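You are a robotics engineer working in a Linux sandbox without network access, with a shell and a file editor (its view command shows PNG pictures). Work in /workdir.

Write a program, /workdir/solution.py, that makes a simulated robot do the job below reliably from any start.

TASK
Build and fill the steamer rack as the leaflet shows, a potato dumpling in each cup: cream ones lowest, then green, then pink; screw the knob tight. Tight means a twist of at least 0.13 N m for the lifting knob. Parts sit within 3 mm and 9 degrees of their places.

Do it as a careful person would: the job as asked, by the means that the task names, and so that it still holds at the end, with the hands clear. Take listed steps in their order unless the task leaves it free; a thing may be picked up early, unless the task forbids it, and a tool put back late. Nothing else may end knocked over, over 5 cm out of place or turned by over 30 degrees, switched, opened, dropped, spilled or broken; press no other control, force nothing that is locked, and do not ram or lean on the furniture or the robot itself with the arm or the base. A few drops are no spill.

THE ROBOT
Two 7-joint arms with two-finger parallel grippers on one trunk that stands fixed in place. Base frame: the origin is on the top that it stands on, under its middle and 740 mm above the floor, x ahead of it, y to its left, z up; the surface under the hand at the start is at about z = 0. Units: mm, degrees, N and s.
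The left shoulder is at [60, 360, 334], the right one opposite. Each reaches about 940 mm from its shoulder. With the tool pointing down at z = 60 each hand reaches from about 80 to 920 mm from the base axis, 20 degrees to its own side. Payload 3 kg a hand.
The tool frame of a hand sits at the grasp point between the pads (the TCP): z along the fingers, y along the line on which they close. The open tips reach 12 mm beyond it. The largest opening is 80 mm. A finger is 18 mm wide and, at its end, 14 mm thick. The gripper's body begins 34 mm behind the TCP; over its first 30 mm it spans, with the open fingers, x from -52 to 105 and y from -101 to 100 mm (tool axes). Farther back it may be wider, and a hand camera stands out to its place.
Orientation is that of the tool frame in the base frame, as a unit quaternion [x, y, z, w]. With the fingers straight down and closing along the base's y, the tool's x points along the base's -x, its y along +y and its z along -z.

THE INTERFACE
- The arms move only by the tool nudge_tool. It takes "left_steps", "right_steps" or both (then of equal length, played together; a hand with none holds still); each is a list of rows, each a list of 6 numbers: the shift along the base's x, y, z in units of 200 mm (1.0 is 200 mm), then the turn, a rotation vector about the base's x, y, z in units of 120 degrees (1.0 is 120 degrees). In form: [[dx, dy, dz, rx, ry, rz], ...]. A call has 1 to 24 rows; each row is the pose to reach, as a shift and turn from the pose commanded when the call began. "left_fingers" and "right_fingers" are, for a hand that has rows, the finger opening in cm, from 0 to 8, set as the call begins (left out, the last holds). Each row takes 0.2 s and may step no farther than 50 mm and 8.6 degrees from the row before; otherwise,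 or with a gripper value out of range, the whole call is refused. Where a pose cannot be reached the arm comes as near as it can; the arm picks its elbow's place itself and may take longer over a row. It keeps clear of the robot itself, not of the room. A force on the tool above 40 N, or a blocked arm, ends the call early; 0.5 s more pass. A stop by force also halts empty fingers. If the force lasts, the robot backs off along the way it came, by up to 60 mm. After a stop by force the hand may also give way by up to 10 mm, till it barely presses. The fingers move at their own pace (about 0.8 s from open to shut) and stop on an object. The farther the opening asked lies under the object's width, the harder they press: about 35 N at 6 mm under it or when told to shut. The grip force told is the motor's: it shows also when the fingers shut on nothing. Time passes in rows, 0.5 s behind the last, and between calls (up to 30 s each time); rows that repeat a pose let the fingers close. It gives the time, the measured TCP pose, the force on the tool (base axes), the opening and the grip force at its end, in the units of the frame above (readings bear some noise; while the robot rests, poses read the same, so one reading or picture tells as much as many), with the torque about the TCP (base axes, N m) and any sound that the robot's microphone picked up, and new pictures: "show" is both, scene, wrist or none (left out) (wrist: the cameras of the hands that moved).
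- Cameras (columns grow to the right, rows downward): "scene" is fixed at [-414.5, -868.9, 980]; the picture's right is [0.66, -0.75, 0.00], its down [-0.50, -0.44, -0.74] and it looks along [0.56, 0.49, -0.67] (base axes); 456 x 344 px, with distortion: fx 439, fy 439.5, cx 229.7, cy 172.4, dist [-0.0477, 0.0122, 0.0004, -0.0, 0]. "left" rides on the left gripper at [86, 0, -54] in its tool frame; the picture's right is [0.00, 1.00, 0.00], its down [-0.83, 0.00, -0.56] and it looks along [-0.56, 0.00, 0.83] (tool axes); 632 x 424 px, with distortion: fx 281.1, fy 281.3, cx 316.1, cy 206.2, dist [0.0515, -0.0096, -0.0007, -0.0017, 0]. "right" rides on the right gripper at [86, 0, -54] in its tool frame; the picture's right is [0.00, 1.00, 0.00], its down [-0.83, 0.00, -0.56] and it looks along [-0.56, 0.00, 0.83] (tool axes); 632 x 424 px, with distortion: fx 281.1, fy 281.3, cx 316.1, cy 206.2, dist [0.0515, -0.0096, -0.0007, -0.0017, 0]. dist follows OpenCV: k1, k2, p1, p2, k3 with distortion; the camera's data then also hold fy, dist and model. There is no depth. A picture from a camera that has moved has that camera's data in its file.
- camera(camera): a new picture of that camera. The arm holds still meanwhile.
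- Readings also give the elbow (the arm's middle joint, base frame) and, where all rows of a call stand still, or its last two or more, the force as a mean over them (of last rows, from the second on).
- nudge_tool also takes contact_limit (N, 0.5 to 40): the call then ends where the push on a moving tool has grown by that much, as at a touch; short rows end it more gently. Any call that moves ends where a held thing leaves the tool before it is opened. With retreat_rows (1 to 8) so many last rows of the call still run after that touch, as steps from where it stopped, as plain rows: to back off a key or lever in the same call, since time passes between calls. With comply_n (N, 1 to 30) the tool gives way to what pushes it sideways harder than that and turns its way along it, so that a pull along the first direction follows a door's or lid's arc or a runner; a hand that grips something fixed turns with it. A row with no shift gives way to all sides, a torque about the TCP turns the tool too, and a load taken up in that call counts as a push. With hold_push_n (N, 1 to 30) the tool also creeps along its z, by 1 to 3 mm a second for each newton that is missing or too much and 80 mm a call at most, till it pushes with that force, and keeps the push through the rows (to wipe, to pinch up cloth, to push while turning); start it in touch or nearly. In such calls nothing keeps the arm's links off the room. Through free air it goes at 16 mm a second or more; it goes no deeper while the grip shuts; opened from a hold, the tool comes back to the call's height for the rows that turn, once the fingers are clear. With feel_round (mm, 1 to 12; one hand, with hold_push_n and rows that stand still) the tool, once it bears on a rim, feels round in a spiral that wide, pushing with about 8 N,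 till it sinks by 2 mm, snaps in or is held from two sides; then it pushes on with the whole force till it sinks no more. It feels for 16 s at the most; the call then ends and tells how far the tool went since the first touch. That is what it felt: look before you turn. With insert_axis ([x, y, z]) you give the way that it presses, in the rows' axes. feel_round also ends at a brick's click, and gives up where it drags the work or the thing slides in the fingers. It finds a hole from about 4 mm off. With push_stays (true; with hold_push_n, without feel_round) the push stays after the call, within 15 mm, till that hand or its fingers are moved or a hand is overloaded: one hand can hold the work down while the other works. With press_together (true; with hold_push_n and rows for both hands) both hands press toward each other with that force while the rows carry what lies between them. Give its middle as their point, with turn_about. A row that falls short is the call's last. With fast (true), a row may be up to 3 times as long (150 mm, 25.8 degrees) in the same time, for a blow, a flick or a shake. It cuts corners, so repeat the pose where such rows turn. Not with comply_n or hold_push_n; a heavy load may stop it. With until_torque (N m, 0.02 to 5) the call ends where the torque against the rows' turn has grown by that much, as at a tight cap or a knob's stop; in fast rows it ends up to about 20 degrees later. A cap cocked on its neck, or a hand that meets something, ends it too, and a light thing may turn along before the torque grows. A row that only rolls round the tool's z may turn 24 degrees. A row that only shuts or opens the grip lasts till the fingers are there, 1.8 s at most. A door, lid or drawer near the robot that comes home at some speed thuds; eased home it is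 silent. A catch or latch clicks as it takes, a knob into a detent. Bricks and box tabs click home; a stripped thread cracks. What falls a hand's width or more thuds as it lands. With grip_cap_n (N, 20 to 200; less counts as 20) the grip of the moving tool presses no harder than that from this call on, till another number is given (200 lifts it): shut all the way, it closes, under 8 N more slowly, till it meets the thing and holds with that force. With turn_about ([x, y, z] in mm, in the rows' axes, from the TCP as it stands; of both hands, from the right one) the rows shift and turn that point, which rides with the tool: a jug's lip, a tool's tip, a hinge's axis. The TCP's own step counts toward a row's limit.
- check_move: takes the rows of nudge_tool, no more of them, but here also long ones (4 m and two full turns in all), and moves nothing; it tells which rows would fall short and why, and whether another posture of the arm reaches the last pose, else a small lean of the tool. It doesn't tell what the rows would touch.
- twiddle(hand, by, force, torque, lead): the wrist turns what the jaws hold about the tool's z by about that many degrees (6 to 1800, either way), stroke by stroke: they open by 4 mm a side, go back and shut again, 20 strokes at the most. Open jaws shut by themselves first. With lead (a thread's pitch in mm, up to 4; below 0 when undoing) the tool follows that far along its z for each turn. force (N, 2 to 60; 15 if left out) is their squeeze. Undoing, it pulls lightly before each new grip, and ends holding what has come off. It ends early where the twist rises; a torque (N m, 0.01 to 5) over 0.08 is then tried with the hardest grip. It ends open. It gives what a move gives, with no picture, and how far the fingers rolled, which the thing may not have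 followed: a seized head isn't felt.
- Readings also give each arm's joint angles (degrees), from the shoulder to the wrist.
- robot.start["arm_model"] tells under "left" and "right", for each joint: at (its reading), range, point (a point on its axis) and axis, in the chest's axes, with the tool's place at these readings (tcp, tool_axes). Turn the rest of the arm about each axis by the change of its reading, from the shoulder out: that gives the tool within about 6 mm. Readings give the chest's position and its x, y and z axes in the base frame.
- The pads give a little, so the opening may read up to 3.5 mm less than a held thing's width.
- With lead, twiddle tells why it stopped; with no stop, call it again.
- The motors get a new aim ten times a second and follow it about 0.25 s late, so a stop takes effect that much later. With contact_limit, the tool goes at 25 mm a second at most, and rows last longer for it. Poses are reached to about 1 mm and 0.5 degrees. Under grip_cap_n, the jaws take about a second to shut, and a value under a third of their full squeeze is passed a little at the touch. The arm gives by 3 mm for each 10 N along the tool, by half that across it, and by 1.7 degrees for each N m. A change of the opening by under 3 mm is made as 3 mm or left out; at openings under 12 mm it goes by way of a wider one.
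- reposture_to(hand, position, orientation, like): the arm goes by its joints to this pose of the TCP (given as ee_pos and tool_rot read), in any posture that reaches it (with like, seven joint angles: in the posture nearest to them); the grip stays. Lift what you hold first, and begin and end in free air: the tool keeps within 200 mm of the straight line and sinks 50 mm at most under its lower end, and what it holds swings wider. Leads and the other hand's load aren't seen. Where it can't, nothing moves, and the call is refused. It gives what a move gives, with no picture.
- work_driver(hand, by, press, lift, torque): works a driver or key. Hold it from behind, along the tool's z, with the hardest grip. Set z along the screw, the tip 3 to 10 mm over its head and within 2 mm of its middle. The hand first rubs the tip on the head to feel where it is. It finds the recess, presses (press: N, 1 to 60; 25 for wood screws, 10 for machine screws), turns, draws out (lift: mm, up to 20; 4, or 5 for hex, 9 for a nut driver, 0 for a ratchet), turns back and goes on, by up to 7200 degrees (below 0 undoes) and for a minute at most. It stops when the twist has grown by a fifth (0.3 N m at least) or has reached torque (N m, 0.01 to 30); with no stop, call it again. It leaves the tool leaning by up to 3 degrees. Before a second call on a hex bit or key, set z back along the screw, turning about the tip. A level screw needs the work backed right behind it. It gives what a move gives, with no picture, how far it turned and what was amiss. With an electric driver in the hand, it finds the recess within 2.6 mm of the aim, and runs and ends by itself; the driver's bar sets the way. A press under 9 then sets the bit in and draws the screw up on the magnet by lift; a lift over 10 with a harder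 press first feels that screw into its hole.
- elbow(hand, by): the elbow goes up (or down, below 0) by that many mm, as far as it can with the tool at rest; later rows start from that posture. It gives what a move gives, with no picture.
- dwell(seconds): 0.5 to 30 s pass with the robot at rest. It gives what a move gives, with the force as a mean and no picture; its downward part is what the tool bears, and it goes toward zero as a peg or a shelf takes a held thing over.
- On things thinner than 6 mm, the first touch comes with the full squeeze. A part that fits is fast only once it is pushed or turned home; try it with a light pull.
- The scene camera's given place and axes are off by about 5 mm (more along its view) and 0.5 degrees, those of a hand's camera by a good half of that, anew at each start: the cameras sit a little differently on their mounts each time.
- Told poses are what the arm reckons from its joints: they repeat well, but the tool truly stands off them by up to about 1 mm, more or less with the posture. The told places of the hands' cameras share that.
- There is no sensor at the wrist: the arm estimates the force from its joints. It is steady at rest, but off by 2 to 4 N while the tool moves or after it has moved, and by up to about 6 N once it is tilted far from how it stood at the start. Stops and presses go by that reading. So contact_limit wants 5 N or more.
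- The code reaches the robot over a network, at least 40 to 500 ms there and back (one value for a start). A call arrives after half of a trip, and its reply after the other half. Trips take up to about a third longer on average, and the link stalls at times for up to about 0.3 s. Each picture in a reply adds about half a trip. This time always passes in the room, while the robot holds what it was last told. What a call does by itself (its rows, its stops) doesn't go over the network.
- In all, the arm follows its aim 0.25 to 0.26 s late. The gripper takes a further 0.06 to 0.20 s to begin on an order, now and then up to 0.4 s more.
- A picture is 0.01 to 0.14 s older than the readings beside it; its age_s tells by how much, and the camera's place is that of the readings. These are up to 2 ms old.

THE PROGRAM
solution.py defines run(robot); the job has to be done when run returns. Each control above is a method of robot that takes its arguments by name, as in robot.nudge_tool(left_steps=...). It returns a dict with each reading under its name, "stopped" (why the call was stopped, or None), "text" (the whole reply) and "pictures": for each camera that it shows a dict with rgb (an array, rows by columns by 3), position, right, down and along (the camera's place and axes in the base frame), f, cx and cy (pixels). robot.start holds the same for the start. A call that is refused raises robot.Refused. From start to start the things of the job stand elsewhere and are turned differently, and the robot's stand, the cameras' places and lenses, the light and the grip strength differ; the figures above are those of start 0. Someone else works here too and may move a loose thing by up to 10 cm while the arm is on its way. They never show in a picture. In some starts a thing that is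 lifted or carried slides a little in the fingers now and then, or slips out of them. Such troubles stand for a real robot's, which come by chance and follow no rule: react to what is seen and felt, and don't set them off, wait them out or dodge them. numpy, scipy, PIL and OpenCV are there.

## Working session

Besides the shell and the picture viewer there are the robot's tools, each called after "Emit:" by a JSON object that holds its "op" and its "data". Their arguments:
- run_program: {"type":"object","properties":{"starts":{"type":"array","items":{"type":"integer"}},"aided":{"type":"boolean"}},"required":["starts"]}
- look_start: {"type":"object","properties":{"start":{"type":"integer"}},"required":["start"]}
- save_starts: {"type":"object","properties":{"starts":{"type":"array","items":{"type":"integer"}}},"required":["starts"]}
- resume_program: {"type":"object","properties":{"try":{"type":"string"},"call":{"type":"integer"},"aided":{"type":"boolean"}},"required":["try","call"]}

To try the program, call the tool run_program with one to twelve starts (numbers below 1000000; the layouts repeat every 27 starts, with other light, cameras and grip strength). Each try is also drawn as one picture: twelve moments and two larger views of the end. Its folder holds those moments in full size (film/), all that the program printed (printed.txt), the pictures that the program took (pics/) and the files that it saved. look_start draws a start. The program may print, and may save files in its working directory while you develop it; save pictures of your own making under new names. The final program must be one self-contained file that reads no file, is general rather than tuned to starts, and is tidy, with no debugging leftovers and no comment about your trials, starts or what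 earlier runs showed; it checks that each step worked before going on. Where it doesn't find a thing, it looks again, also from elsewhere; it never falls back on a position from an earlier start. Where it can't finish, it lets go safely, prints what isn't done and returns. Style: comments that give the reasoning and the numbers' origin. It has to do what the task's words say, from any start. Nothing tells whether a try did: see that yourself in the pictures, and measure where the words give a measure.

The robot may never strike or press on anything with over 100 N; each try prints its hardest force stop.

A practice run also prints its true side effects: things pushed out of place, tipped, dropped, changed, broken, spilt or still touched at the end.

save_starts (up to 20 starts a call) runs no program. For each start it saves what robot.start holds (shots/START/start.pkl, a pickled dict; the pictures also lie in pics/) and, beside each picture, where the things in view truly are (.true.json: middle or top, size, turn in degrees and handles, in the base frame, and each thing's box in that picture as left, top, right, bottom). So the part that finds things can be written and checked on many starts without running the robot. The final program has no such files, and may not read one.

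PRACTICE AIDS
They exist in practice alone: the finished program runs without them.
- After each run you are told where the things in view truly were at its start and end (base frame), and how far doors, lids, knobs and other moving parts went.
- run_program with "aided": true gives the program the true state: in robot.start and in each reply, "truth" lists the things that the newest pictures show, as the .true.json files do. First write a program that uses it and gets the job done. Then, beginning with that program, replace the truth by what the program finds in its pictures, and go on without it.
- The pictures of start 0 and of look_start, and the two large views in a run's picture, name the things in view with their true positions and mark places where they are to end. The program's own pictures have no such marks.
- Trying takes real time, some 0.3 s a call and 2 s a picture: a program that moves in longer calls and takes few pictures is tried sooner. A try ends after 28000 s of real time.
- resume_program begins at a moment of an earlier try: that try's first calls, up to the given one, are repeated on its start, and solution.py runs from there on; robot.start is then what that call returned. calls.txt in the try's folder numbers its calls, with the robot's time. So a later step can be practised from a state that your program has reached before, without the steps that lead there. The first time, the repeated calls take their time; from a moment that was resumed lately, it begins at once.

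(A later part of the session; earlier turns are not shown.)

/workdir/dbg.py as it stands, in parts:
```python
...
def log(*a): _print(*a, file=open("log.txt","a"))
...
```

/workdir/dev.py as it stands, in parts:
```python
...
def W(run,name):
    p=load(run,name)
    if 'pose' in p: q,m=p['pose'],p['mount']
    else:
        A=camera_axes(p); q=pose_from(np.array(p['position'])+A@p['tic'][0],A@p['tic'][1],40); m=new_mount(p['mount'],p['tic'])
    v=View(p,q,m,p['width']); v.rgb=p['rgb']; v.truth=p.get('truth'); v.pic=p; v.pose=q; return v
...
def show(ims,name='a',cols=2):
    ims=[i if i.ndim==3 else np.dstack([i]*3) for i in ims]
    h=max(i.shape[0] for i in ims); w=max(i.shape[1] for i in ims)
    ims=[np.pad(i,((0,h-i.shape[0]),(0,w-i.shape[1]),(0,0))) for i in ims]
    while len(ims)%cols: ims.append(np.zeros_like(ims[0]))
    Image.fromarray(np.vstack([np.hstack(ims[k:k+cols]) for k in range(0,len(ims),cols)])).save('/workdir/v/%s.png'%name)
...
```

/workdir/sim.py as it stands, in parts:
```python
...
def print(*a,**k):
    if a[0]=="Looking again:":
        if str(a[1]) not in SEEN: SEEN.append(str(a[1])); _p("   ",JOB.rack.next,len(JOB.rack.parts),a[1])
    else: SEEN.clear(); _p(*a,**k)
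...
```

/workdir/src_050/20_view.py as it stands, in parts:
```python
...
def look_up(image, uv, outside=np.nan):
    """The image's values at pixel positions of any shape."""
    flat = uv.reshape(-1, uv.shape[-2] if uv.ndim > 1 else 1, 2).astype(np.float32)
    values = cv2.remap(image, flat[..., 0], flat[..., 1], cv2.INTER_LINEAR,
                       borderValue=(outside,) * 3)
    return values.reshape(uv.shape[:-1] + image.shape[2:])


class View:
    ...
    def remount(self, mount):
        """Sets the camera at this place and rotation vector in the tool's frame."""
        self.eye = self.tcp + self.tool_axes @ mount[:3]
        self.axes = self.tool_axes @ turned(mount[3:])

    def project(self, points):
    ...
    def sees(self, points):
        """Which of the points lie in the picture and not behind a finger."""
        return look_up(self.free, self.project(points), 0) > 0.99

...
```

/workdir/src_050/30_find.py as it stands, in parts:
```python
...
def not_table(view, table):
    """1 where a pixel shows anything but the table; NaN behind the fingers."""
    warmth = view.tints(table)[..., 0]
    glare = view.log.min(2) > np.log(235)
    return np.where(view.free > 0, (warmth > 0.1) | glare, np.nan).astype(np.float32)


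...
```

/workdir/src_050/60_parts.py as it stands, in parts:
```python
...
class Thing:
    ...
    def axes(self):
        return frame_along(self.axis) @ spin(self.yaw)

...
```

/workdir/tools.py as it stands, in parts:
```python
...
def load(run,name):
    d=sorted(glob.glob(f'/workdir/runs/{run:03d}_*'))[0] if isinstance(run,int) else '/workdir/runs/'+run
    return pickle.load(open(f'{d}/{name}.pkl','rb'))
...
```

View /workdir/runs/063_start161/film.png

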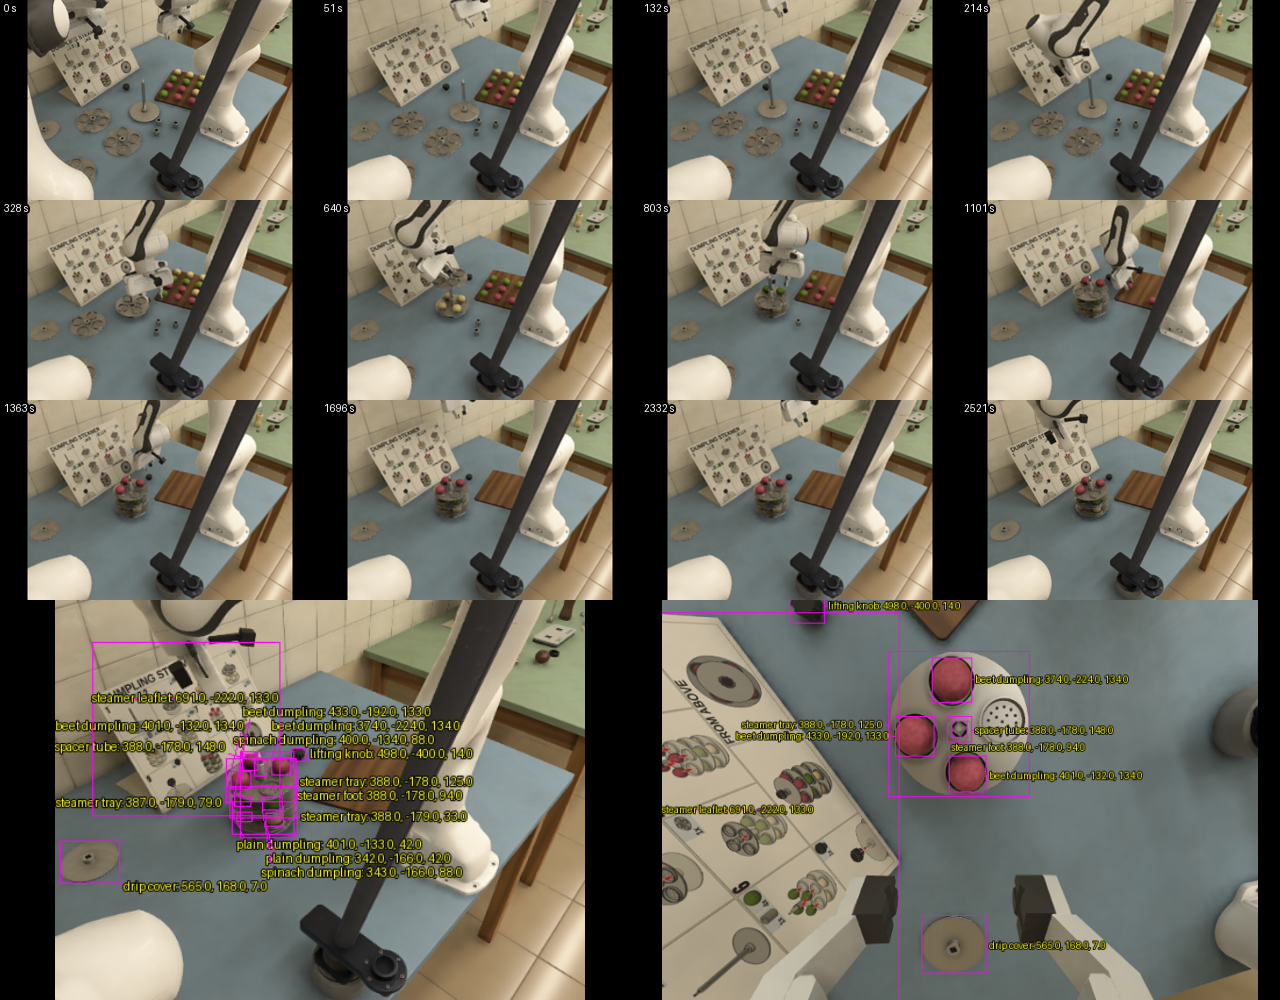

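```bash
cd /workdir && awk '$1>=328 && $1<=360 {print $1,$2,$3,$4,$5,"w",$20,$21,"F",$22,$23,$24}' runs/063_start155/arm.txt | sed 's/00 / /g' | cut -c1-90; python - <<'E'
exec(open('dev.py').read())
import re,collections
# how often each pinch was needed, and peaks
C=collections.Counter(); peaks_=[]
for f in sorted(glob.glob('runs/04[2-6]*/log.txt')+glob.glob('runs/063*/log.txt')):
    n=0;kind=None
    for l in open(f):
        if l.startswith('#'): kind=l.split()[2]; n=0
        if l.strip().startswith('loose'): n+=1
        if l.strip().startswith('grip') and 34<float(l.split()[-2])<39 and float(l.split()[-1])<8: C[n]+=1; n=0
    A=np.array([[float(x) for x in l.split()[:24]] for l in open(f.replace('log','arm'))])
    bad=A[(A[:,19]>26.5)&(A[:,19]<38.5)&(A[:,20]>2.6)&(A[:,20]<17)]
    if len(bad): print(f[5:17],bad[:,[0,4,19,20]].tolist()[:4])
print(C)
E
```

```text
328.0 642.7 363.5 -197.3 84.9 w 46.0 0.1 F -0.1 -0.8 0.700
330.0 645.1 363.4 -197.3 85.0 w 37.0 0.1 F 0.0 -0.8 0.700
331.0 647.2 364.7 -196.0 70.1 w 37.0 0.2 F -2.5 0.5 0.400
332.0 652.9 364.9 -195.9 53.6 w 37.0 0.1 F -1.0 0.5 2.000
333.0 654.3 364.9 -195.9 53.7 w 37.0 0.0 F -1.1 0.4 2.000
334.0 655.8 364.9 -195.9 53.7 w 37.0 0.0 F -1.2 0.4 2.000
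335.0 657.2 364.9 -195.9 53.7 w 37.0 0.0 F -1.1 0.4 1.900
336.0 658.6 364.9 -195.9 53.7 w 37.0 0.1 F -1.2 0.4 2.000
337.0 660.0 364.9 -195.9 53.7 w 37.0 0.0 F -1.1 0.3 2.000
338.0 661.7 364.9 -195.9 53.6 w 46.0 0.0 F -1.1 0.3 1.900
339.0 663.8 364.4 -195.6 71.3 w 46.0 0.1 F 0.2 -0.6 -2.600
340.0 665.5 364.3 -195.6 71.2 w 36.1 0.1 F 0.2 -0.6 -2.600
341.0 667.0 364.4 -195.7 68.9 w 36.1 0.1 F -0.1 0.7 0.400
342.0 672.7 364.7 -196.0 54.1 w 36.3 1.0 F -0.6 -1.1 1.200
343.0 674.1 364.8 -196.0 54.1 w 36.3 0.7 F -0.6 -1.0 1.100
344.0 675.5 364.8 -196.0 54.1 w 36.3 0.3 F -0.4 -1.0 1.100
345.0 676.9 364.8 -196.0 54.1 w 36.3 0.5 F -0.4 -1.0 1.100
346.0 678.3 364.8 -196.0 54.1 w 36.3 0.6 F -0.4 -0.9 1.100
347.0 679.7 364.8 -196.0 54.1 w 36.3 0.1 F -0.3 -1.0 1.200
348.0 681.4 364.8 -196.0 54.1 w 46.2 0.1 F -0.4 -1.0 1.000
349.0 683.3 364.7 -196.0 71.2 w 46.2 0.0 F -2.0 1.8 -1.600
350.0 685.0 364.8 -196.0 71.1 w 35.2 0.0 F -2.2 1.2 -1.000
351.0 686.5 364.6 -196.0 69.0 w 35.2 0.0 F -0.3 0.6 0.600
352.0 692.7 364.3 -196.2 54.2 w 28.5 12.6 F -0.3 -0.8 1.200
353.0 694.2 364.3 -196.2 54.0 w 35.2 0.2 F -0.5 -0.7 0.800
354.0 695.5 364.4 -196.2 54.0 w 35.2 0.4 F -0.5 -0.7 0.800
355.0 696.9 364.4 -196.2 54.0 w 35.2 0.3 F -0.5 -0.6 0.800
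356.0 698.3 364.4 -196.2 54.0 w 35.2 0.2 F -0.5 -0.6 0.800
357.0 699.7 364.4 -196.2 54.0 w 35.2 0.6 F -0.4 -0.6 0.800
358.0 701.5 364.4 -196.2 54.0 w 46.0 0.1 F -0.5 -0.7 1.000
359.0 703.4 364.3 -196.0 70.8 w 46.0 0.1 F -1.0 0.3 -1.500
042_start101 [[427.0, 33.4, 38.0, 3.1]]
042_start105 [[472.0, 34.3, 35.3, 3.1], [473.0, 34.1, 35.3, 3.2], [474.0, 34.0, 35.3, 3.2], [475.0, 33.9, 35.3, 2.9]]
042_start93/ [[493.0, 34.3, 35.8, 3.6], [494.0, 34.1, 35.8, 3.5], [495.0, 34.0, 35.8, 3.5], [496.0, 34.0, 35.8, 3.4]]
042_start96/ [[596.0, 33.7, 37.8, 5.5]]
042_start97/ [[258.0, 35.8, 35.1, 4.0], [259.0, 35.7, 35.1, 4.0], [261.0, 33.4, 31.8, 9.6]]
042_start98/ [[323.0, 33.1, 34.5, 3.3], [670.0, 153.6, 35.6, 3.0]]
043_start109 [[444.0, 33.4, 31.9, 15.5]]
043_start124 [[407.0, 34.0, 35.6, 2.8], [408.0, 34.0, 35.6, 2.9], [419.0, 107.0, 35.6, 3.0]]
044_start128 [[521.0, 33.2, 33.0, 11.7]]
044_start58/ [[191.0, 33.3, 37.2, 6.3], [362.0, 33.1, 31.6, 12.3]]
046_start149 [[273.0, 33.4, 31.9, 14.3]]
063_start155 [[352.0, 54.2, 28.5, 12.6]]
063_start161 [[292.0, 33.6, 36.5, 2.9], [293.0, 33.0, 36.4, 2.7], [294.0, 33.0, 36.5, 3.0], [295.0, 33.0, 36.5, 2.7]]
063_start176 [[236.0, 33.9, 36.7, 6.9], [786.0, 33.3, 34.3, 2.7], [787.0, 33.2, 34.3, 3.1], [788.0, 33.2, 34.3, 3.3]]
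Counter({0: 451, 1: 81, 2: 7, 3: 1})
```

```bash
cd /workdir && cat > t88.py <<'E'
exec(open('dev.py').read())
for d in sorted(glob.glob('runs/046*')+glob.glob('runs/063*')):
    run=d[5:]; st=pickle.load(open(d+'/state01.pkl','rb')); out=[]
    vs=[W(run,'%03d'%k) for k in (1,2,3)]
    for v in vs: v.remount(st['mount'])
    xs=np.arange(700,1000,2.0)
    for y in (-750,-650,-550,150,250,350):
        P=np.column_stack([xs,np.full(len(xs),y),0*xs]); vals=np.array([look_up(not_table(v,st['table']),v.project(P)) for v in vs])
        blue=(vals<0.5).any(0); seen=np.isfinite(vals).any(0)
        out.append('%4.0f%s'%(xs[blue].max() if blue.any() else 0,'' if blue.any() and seen[min(np.flatnonzero(blue)[-1]+3,len(xs)-1)] else '?'))
    print(run,out,st['leaflet'][0].round())
E
python t88.py
```

```text
046_start140 ['   0?', '   0?', '   0?', '   0?', '   0?', '   0?'] [ 575. -260.    0.]
046_start141 ['   0?', '   0?', '   0?', '   0?', '   0?', '   0?'] [ 597. -185.    0.]
046_start142 ['   0?', '   0?', '   0?', '   0?', '   0?', '   0?'] [ 590. -139.    0.]
046_start143 ['   0?', '   0?', '   0?', '   0?', '   0?', '   0?'] [ 584. -182.    0.]
046_start144 ['   0?', '   0?', '   0?', '   0?', '   0?', '   0?'] [ 599. -221.    0.]
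046_start145 ['   0?', '   0?', '   0?', '   0?', '   0?', '   0?'] [ 614. -193.    0.]
046_start146 ['   0?', '   0?', '   0?', '   0?', '   0?', '   0?'] [ 596. -289.    0.]
046_start147 ['   0?', '   0?', '   0?', '   0?', '   0?', '   0?'] [ 611. -106.    0.]
046_start148 ['   0?', '   0?', '   0?', '   0?', '   0?', '   0?'] [ 578. -199.    0.]
046_start149 ['   0?', '   0?', '   0?', '   0?', '   0?', '   0?'] [ 614. -219.    0.]
046_start150 ['   0?', '   0?', '   0?', '   0?', '   0?', '   0?'] [608. -95.   0.]
046_start151 ['   0?', '   0?', '   0?', '   0?', '   0?', '   0?'] [ 590. -191.    0.]
063_start152 ['   0?', '   0?', '   0?', '   0?', '   0?', '   0?'] [ 602. -218.    0.]
063_start153 ['   0?', '   0?', '   0?', '   0?', '   0?', '   0?'] [ 584. -316.    0.]
063_start154 ['   0?', '   0?', '   0?', '   0?', '   0?', '   0?'] [ 578. -298.    0.]
063_start155 ['   0?', '   0?', '   0?', '   0?', '   0?', '   0?'] [617. -92.   0.]
063_start156 ['   0?', '   0?', '   0?', '   0?', '   0?', '   0?'] [ 599. -175.    0.]
063_start157 ['   0?', '   0?', '   0?', '   0?', '   0?', '   0?'] [ 614. -104.    0.]
063_start158 ['   0?', '   0?', '   0?', '   0?', '   0?', '   0?'] [ 617. -191.    0.]
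063_start159 ['   0?', '   0?', '   0?', '   0?', '   0?', '   0?'] [ 605. -122.    0.]
063_start160 ['   0?', '   0?', '   0?', '   0?', '   0?', '   0?'] [ 596. -103.    0.]
063_start161 ['   0?', '   0?', '   0?', '   0?', '   0?', '   0?'] [ 600. -224.    0.]
063_start173 ['   0?', '   0?', '   0?', '   0?', '   0?', '   0?'] [ 596. -290.    0.]
063_start176 ['   0?', '   0?', '   0?', '   0?', '   0?', '   0?'] [ 614. -214.    0.]
```

```bash
cd /workdir && cat > t88.py <<'E'
exec(open('dev.py').read())
sizes=set()
for d in sorted(glob.glob('runs/046*')+glob.glob('runs/063*')):
    run=d[5:]; st=pickle.load(open(d+'/state01.pkl','rb')); out=[]
    xs=np.arange(700,1000,2.0); ys=(-700,-600,-520,150,250,350); votes=np.zeros((2,len(ys),len(xs)))
    P=np.array([np.column_stack([xs,np.full(len(xs),y),0*xs]) for y in ys])
    for f in sorted(glob.glob(d+'/[0-9][0-9][0-9].pkl'))[::2]:
        p=pickle.load(open(f,'rb'))
        for t in p['truth'] or []:
            if 'dumpling' in t['name'] and 'board' not in t['name']: sizes.add(tuple(t['size']))
        if p['pose'][2]<150: continue
        v=W(run,f[-7:-4]); val=look_up(not_table(v,st['table']),v.project(P)); val[((P-v.eye)@v.axes[:,2])<100]=np.nan
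        votes[0]+=val<0.5; votes[1]+=val>=0.5
    for b,n in zip(*votes):
        blue=b>n+1; out.append('%4.0f'%xs[blue].max() if blue.any() else '   -')
    print(run,*out,st['leaflet'][0].round())
print(sizes)
E
python t88.py; python - <<'E'
exec(open('/workdir/dev.py').read())
run='063_start161'; ims=[]
for k in range(162,173):
    v=W(run,'%03d'%k); uv=v.project([826,-507,15])
    if 0<uv[0]<632 and 0<uv[1]<424: print(k,v.pose,uv,v.sees(np.array([[826,-507,15.]]))); im=v.rgb.copy(); cv2.circle(im,tuple(uv.astype(int)),20,(0,255,255),1); ims.append(im)
show(ims[:4])
E
```

```text
046_start140    -    -    -  754  818  774 [ 575. -260.    0.]
046_start141    -    -    -  720  816  788 [ 597. -185.    0.]
046_start142    -    -  728    -    -  750 [ 590. -139.    0.]
046_start143    -    -    -    -  746  788 [ 584. -182.    0.]
046_start144    -    -    -  772  820  816 [ 599. -221.    0.]
046_start145    -    -  704  706  714  720 [ 614. -193.    0.]
046_start146    -    -    -    -    -    - [ 596. -289.    0.]
046_start147    -  806  820    -  722  800 [ 611. -106.    0.]
046_start148    -    -    -  706  798  820 [ 578. -199.    0.]
046_start149  824    -  702  814  828  830 [ 614. -219.    0.]
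046_start150    -    -    -    -  722  720 [608. -95.   0.]
046_start151    -  822  776    -  776  816 [ 590. -191.    0.]
063_start152    -    -    -    -  820  728 [ 602. -218.    0.]
063_start153    -    -    -  822  820  820 [ 584. -316.    0.]
063_start154    -    -    -  822  822  764 [ 578. -298.    0.]
063_start155    -    -  822    -    -  756 [617. -92.   0.]
063_start156    -    -    -  714  822  808 [ 599. -175.    0.]
063_start157  824  824  814    -  700  754 [ 614. -104.    0.]
063_start158    -    -  770  724  820  818 [ 617. -191.    0.]
063_start159    -    -    -    -  798  752 [ 605. -122.    0.]
063_start160    -    -  822    -    -  762 [ 596. -103.    0.]
063_start161  826  802  752  816  824  824 [ 600. -224.    0.]
063_start173    -    -    -  820  822  738 [ 596. -290.    0.]
063_start176    -    -  714  776  818  820 [ 614. -214.    0.]
{(40.0, 38.0, 29.0)}
166 [ 432.9  -135.3   333.2    15.07  -24.82    0.02] [ 10.32 385.61] [ True]
171 [ 586.1  -144.9   326.      9.95  -14.88    0.03] [ 51.42 276.31] [ True]
172 [ 584.6  -444.6   326.8     9.95  -14.88    0.03] [250.95 302.01] [False]
```

View /workdir/v/a.png

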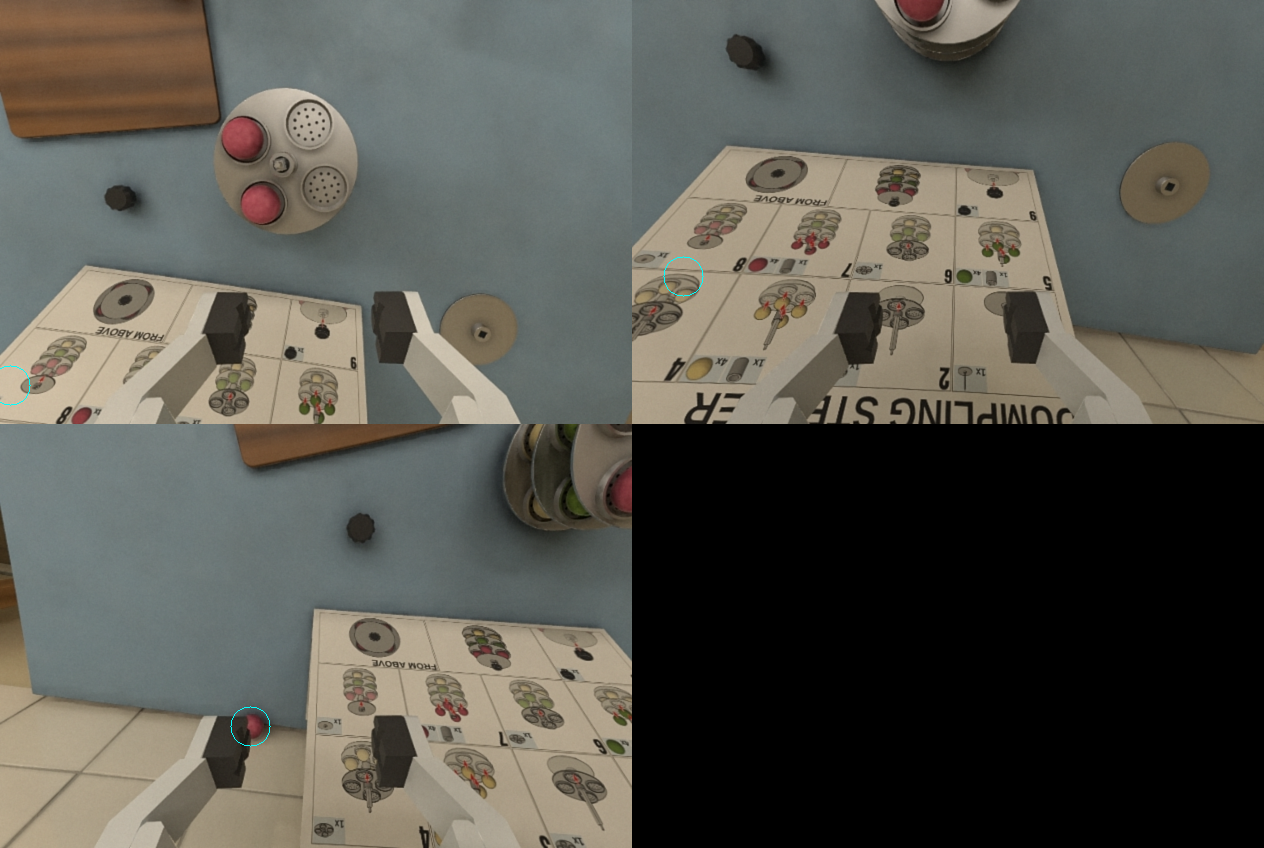

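```bash
cd /workdir; wc -l src/*.py; cat src/10_base.py src/20_view.py
```

```text
   123 src/10_base.py
   102 src/20_view.py
   624 src/30_find.py
   177 src/40_room.py
   213 src/50_hand.py
   153 src/60_parts.py
  1040 src/70_job.py
  2432 total
"""Builds and fills the dumpling steamer as its leaflet shows.

The leaflet's order: foot; three times a tray, then a spacer tube and four dumplings
(cream, green, pink); lid; knob. The right arm does the work and finds everything
with its hand camera, which it first calibrates on the perforations of a tray.
The post is taller than the fingers are long, so the hand leans away from it and
can lower each part right down to its seat.

Units are mm, degrees and N. A pose is [x, y, z, yaw, pitch, roll] of the TCP. With
all angles 0 the fingers point down and the camera is on the side of -x; with a
negative pitch the hand leans away from the camera's side, which puts the camera on top.
"""
from itertools import combinations, islice, permutations, product

import cv2
import numpy as np
from scipy.optimize import least_squares, minimize
from scipy.spatial import cKDTree
from scipy.spatial.transform import Rotation

# The parts, as measured in calibrated close-up pictures.
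FOOT_R, FOOT_RIM, COLLAR_TOP = 68.0, 11.0, 24.0
POST_HALF, POST_SHOULDER, POST_TOP, STUD_FACE_R = 5.0, 174.0, 189.0, 2.0
TRAY_R, PLATE, HUB_R, HUB_TOP, HOLE_HALF = 76.0, 3.0, 12.5, 18.0, 5.5
CUP_AT, CUP_R, CUP_BORE, CUP_TOP, DOT_Z = 47.4, 25.0, 23.0, 13.5, 3.3
TUBE_R, TUBE_BORE, TUBE_H = 11.25, 7.5, 28.0
LID_R, LID_TOP = 60.0, 12.0
KNOB_R, KNOB_H, NECK_R, KNOB_SEAT, THREAD_PITCH = 17.5, 28.0, 10.0, 175.6, 1.0
DUMPLING_R, DUMPLING_H, BOARD_TOP = 20.0, 29.0, 10.0
STOREY = HUB_TOP + TUBE_H
LID_RIM = COLLAR_TOP + 3 * STOREY + PLATE
COLOURS = ("cream", "green", "pink")
# The small things, which roll and tip over when they fall: their convex outlines and their
# holes, as radius and height from the middle. A dumpling is much the same either way up.
PROFILES = {"tube": [(TUBE_R, -14), (TUBE_R, 14)],
            "knob": [(NECK_R, -14), (KNOB_R, -1), (KNOB_R, 9), (14.5, 14)],
            **dict.fromkeys(COLOURS, [(10, -14.5), (16.4, -10), (18.8, -5.7), (19.9, 0),
                                      (18.8, 5.7), (16.4, 10), (10, 14.5)])}
HOLES = {"tube": [(TUBE_BORE, -14), (TUBE_BORE, 14)], "knob": [(3.2, -14)]}
# The tilts in which the knob can rest: on its neck, on neck and head, on its side, on its top.
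KNOB_RESTS = (0, 58, 90, 180)
# The partition behind the table.
BACK_WALL = 825.0
STACK = ["tray", "tube"] * 3 + ["lid", "knob"]

UP, TCP = np.array([0.0, 0.0, 1.0]), np.zeros(3)
FINGERS_DOWN = np.diag([-1.0, 1.0, -1.0])


class Trouble(Exception):
    """A step did not work out; the caller looks again and has another go."""


class NoWay(Trouble):
    """The arm finds no way to a pose, and has not set out."""


def heading(angle):
    """Level unit vector(s) at this angle from the base's x."""
    a = np.radians(angle)
    return np.stack([np.cos(a), np.sin(a), np.zeros_like(a)], -1)


def bearing(v):
    return np.degrees(np.arctan2(v[..., 1], v[..., 0]))


def wrap(angle, period=360.0):
    return (angle + period / 2) % period - period / 2


def at_height(p, z):
    return np.array([p[0], p[1], z], float)


def apart(a, b):
    """Level distance."""
    return np.hypot(a[0] - b[0], a[1] - b[1])


def spin(yaw):
    return Rotation.from_euler("z", yaw, degrees=True).as_matrix()


def turned(vector):
    return Rotation.from_rotvec(vector, degrees=True).as_matrix()


def tilt_of(axis):
    return np.degrees(np.arccos(np.clip(axis[2], -1, 1)))


def frame_along(axis):
    """Axes of which this one is the third."""
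    return spin(bearing(axis)) @ turned([0, tilt_of(axis), 0])


def pose(p, yaw, pitch, roll=0.0):
    return np.array([p[0], p[1], p[2], yaw, pitch, roll], float)


def lifted(q, dz):
    return q + [0, 0, dz, 0, 0, 0]


def axes_of(q):
    """The tool's axes (columns) at the pose(s) q."""
    angles = np.asarray(q)[..., 3:6] * [1, -1, 1]
    return Rotation.from_euler("ZYX", angles, degrees=True).as_matrix() @ FINGERS_DOWN


def pose_from(p, axes, yaw_near):
    yaw, pitch, roll = Rotation.from_matrix(axes @ FINGERS_DOWN).as_euler("ZYX", degrees=True)
    return pose(p, yaw_near + wrap(yaw - yaw_near), -pitch, roll)


def ring(radius, z, count):
    return radius * heading(np.arange(count) * 360.0 / count) + z * UP


def skin(kind):
    """Points all over a small thing, from its middle."""
    return np.vstack([ring(radius, z, 30) for radius, z in PROFILES[kind]])
# ---------------------------------------------------------------- pictures

def blur(image, sigma):
    return cv2.GaussianBlur(image, None, sigma)


def disc_kernel(diameter):
    size = int(diameter) // 2 * 2 + 1
    return cv2.getStructuringElement(cv2.MORPH_ELLIPSE, (size, size))


def look_up(image, uv, outside=np.nan):
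    """The image's values at pixel positions of any shape."""
    flat = uv.reshape(-1, uv.shape[-2] if uv.ndim > 1 else 1, 2).astype(np.float32)
    values = cv2.remap(image, flat[..., 0], flat[..., 1], cv2.INTER_LINEAR,
                       borderValue=(outside,) * 3)
    return values.reshape(uv.shape[:-1] + image.shape[2:])


class View:
    """A hand camera's picture. The place told with it is off by a mm or two against the
    hand's readings, so the camera is placed by those, and corrected by its calibrated `mount`."""

    def __init__(self, picture, hand_pose, mount, opening):
        self.K = np.array([[picture["f"], 0, picture["cx"]],
                           [0, picture["fy"], picture["cy"]], [0, 0, 1]])
        self.dist = np.array(picture["dist"], float)
        self.tcp, self.tool_axes = hand_pose[:3], axes_of(hand_pose)
        self.remount(mount)
        # In logarithms, shade and colour cast are mere offsets.
        self.log = np.log(picture["rgb"].astype(np.float32) + 6)
        self.grey = self.log.mean(2)
        # Blur leaves an edge in its place only in the plain values.
        self.light = picture["rgb"].astype(np.float32).mean(2)
        self.free = self._past_fingers(opening)

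    def remount(self, mount):
        """Sets the camera at this place and rotation vector in the tool's frame."""
        self.eye = self.tcp + self.tool_axes @ mount[:3]
        self.axes = self.tool_axes @ turned(mount[3:])

    def project(self, points):
        c = (np.asarray(points, float) - self.eye) @ self.axes
        depth = np.maximum(c[..., 2], 1.0)
        x, y = np.clip(c[..., 0] / depth, -2, 2), np.clip(c[..., 1] / depth, -2, 2)
        k1, k2, p1, p2, k3 = self.dist
        r2 = x * x + y * y
        gain = 1 + r2 * (k1 + r2 * (k2 + r2 * k3))
        xd = x * gain + 2 * p1 * x * y + p2 * (r2 + 2 * x * x)
        yd = y * gain + p1 * (r2 + 2 * y * y) + 2 * p2 * x * y
        return np.stack([xd, yd], -1) * np.diag(self.K)[:2] + self.K[:2, 2]

    def rays(self, uv):
        """Unit directions of sight through these pixels."""
        n = cv2.undistortPoints(np.asarray(uv, float).reshape(-1, 1, 2), self.K, self.dist)[:, 0]
        d = np.column_stack([n, np.ones(len(n))]) @ self.axes.T
        return d / np.linalg.norm(d, axis=1, keepdims=True)

    def on_level(self, uv, z):
        d = self.rays(uv)
        return self.eye + d * (z - self.eye[2]) / np.minimum(d[:, 2:], -1e-3)

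    def sees(self, points):
        """Which of the points lie in the picture and not behind a finger."""
        return look_up(self.free, self.project(points), 0) > 0.99

    def frames(self, points):
        """Whether all the points lie within the picture's border."""
        return np.isfinite(look_up(self.grey, self.project(points))).all()

    def flat(self, image, centre, half, step, axes=np.eye(3)):
        """The image redrawn on a square of a plane, and the plane's point for each pixel."""
        a = np.arange(-half, half + step / 2, step)
        points = centre + a[:, None, None] * axes[:, 0] + a[None, :, None] * axes[:, 1]
        return look_up(image, self.project(points)), points

    def _past_fingers(self, opening):
        free = np.ones(self.grey.shape, np.float32)
        # The gripper's body may show along the picture's lower edge.
        free[-16:] = 0
        for low, high in finger_boxes(opening):
            corners = box_corners(low - 2, high + 2) @ self.tool_axes.T + self.tcp
            cv2.fillConvexPoly(free, cv2.convexHull(self.project(corners).astype(np.int32)), 0)
        return free

    def tints(self, table):
        """Per pixel: warmth (red over blue) and greenness, both counted from the table's."""
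        return tints_of(blur(self.log, 1.0)) - table


def tints_of(log):
    r, g, b = log[..., 0], log[..., 1], log[..., 2]
    return np.stack([r - b, g - (r + b) / 2], -1)


def table_tint(view):
    """The table's colour: the commonest one in a view from high above."""
    tints = tints_of(blur(view.log, 2.0))[view.free > 0][::7]
    bluer = tints[tints[:, 0] <= np.percentile(tints[:, 0], 55)]
    return np.median(bluer, axis=0)
```

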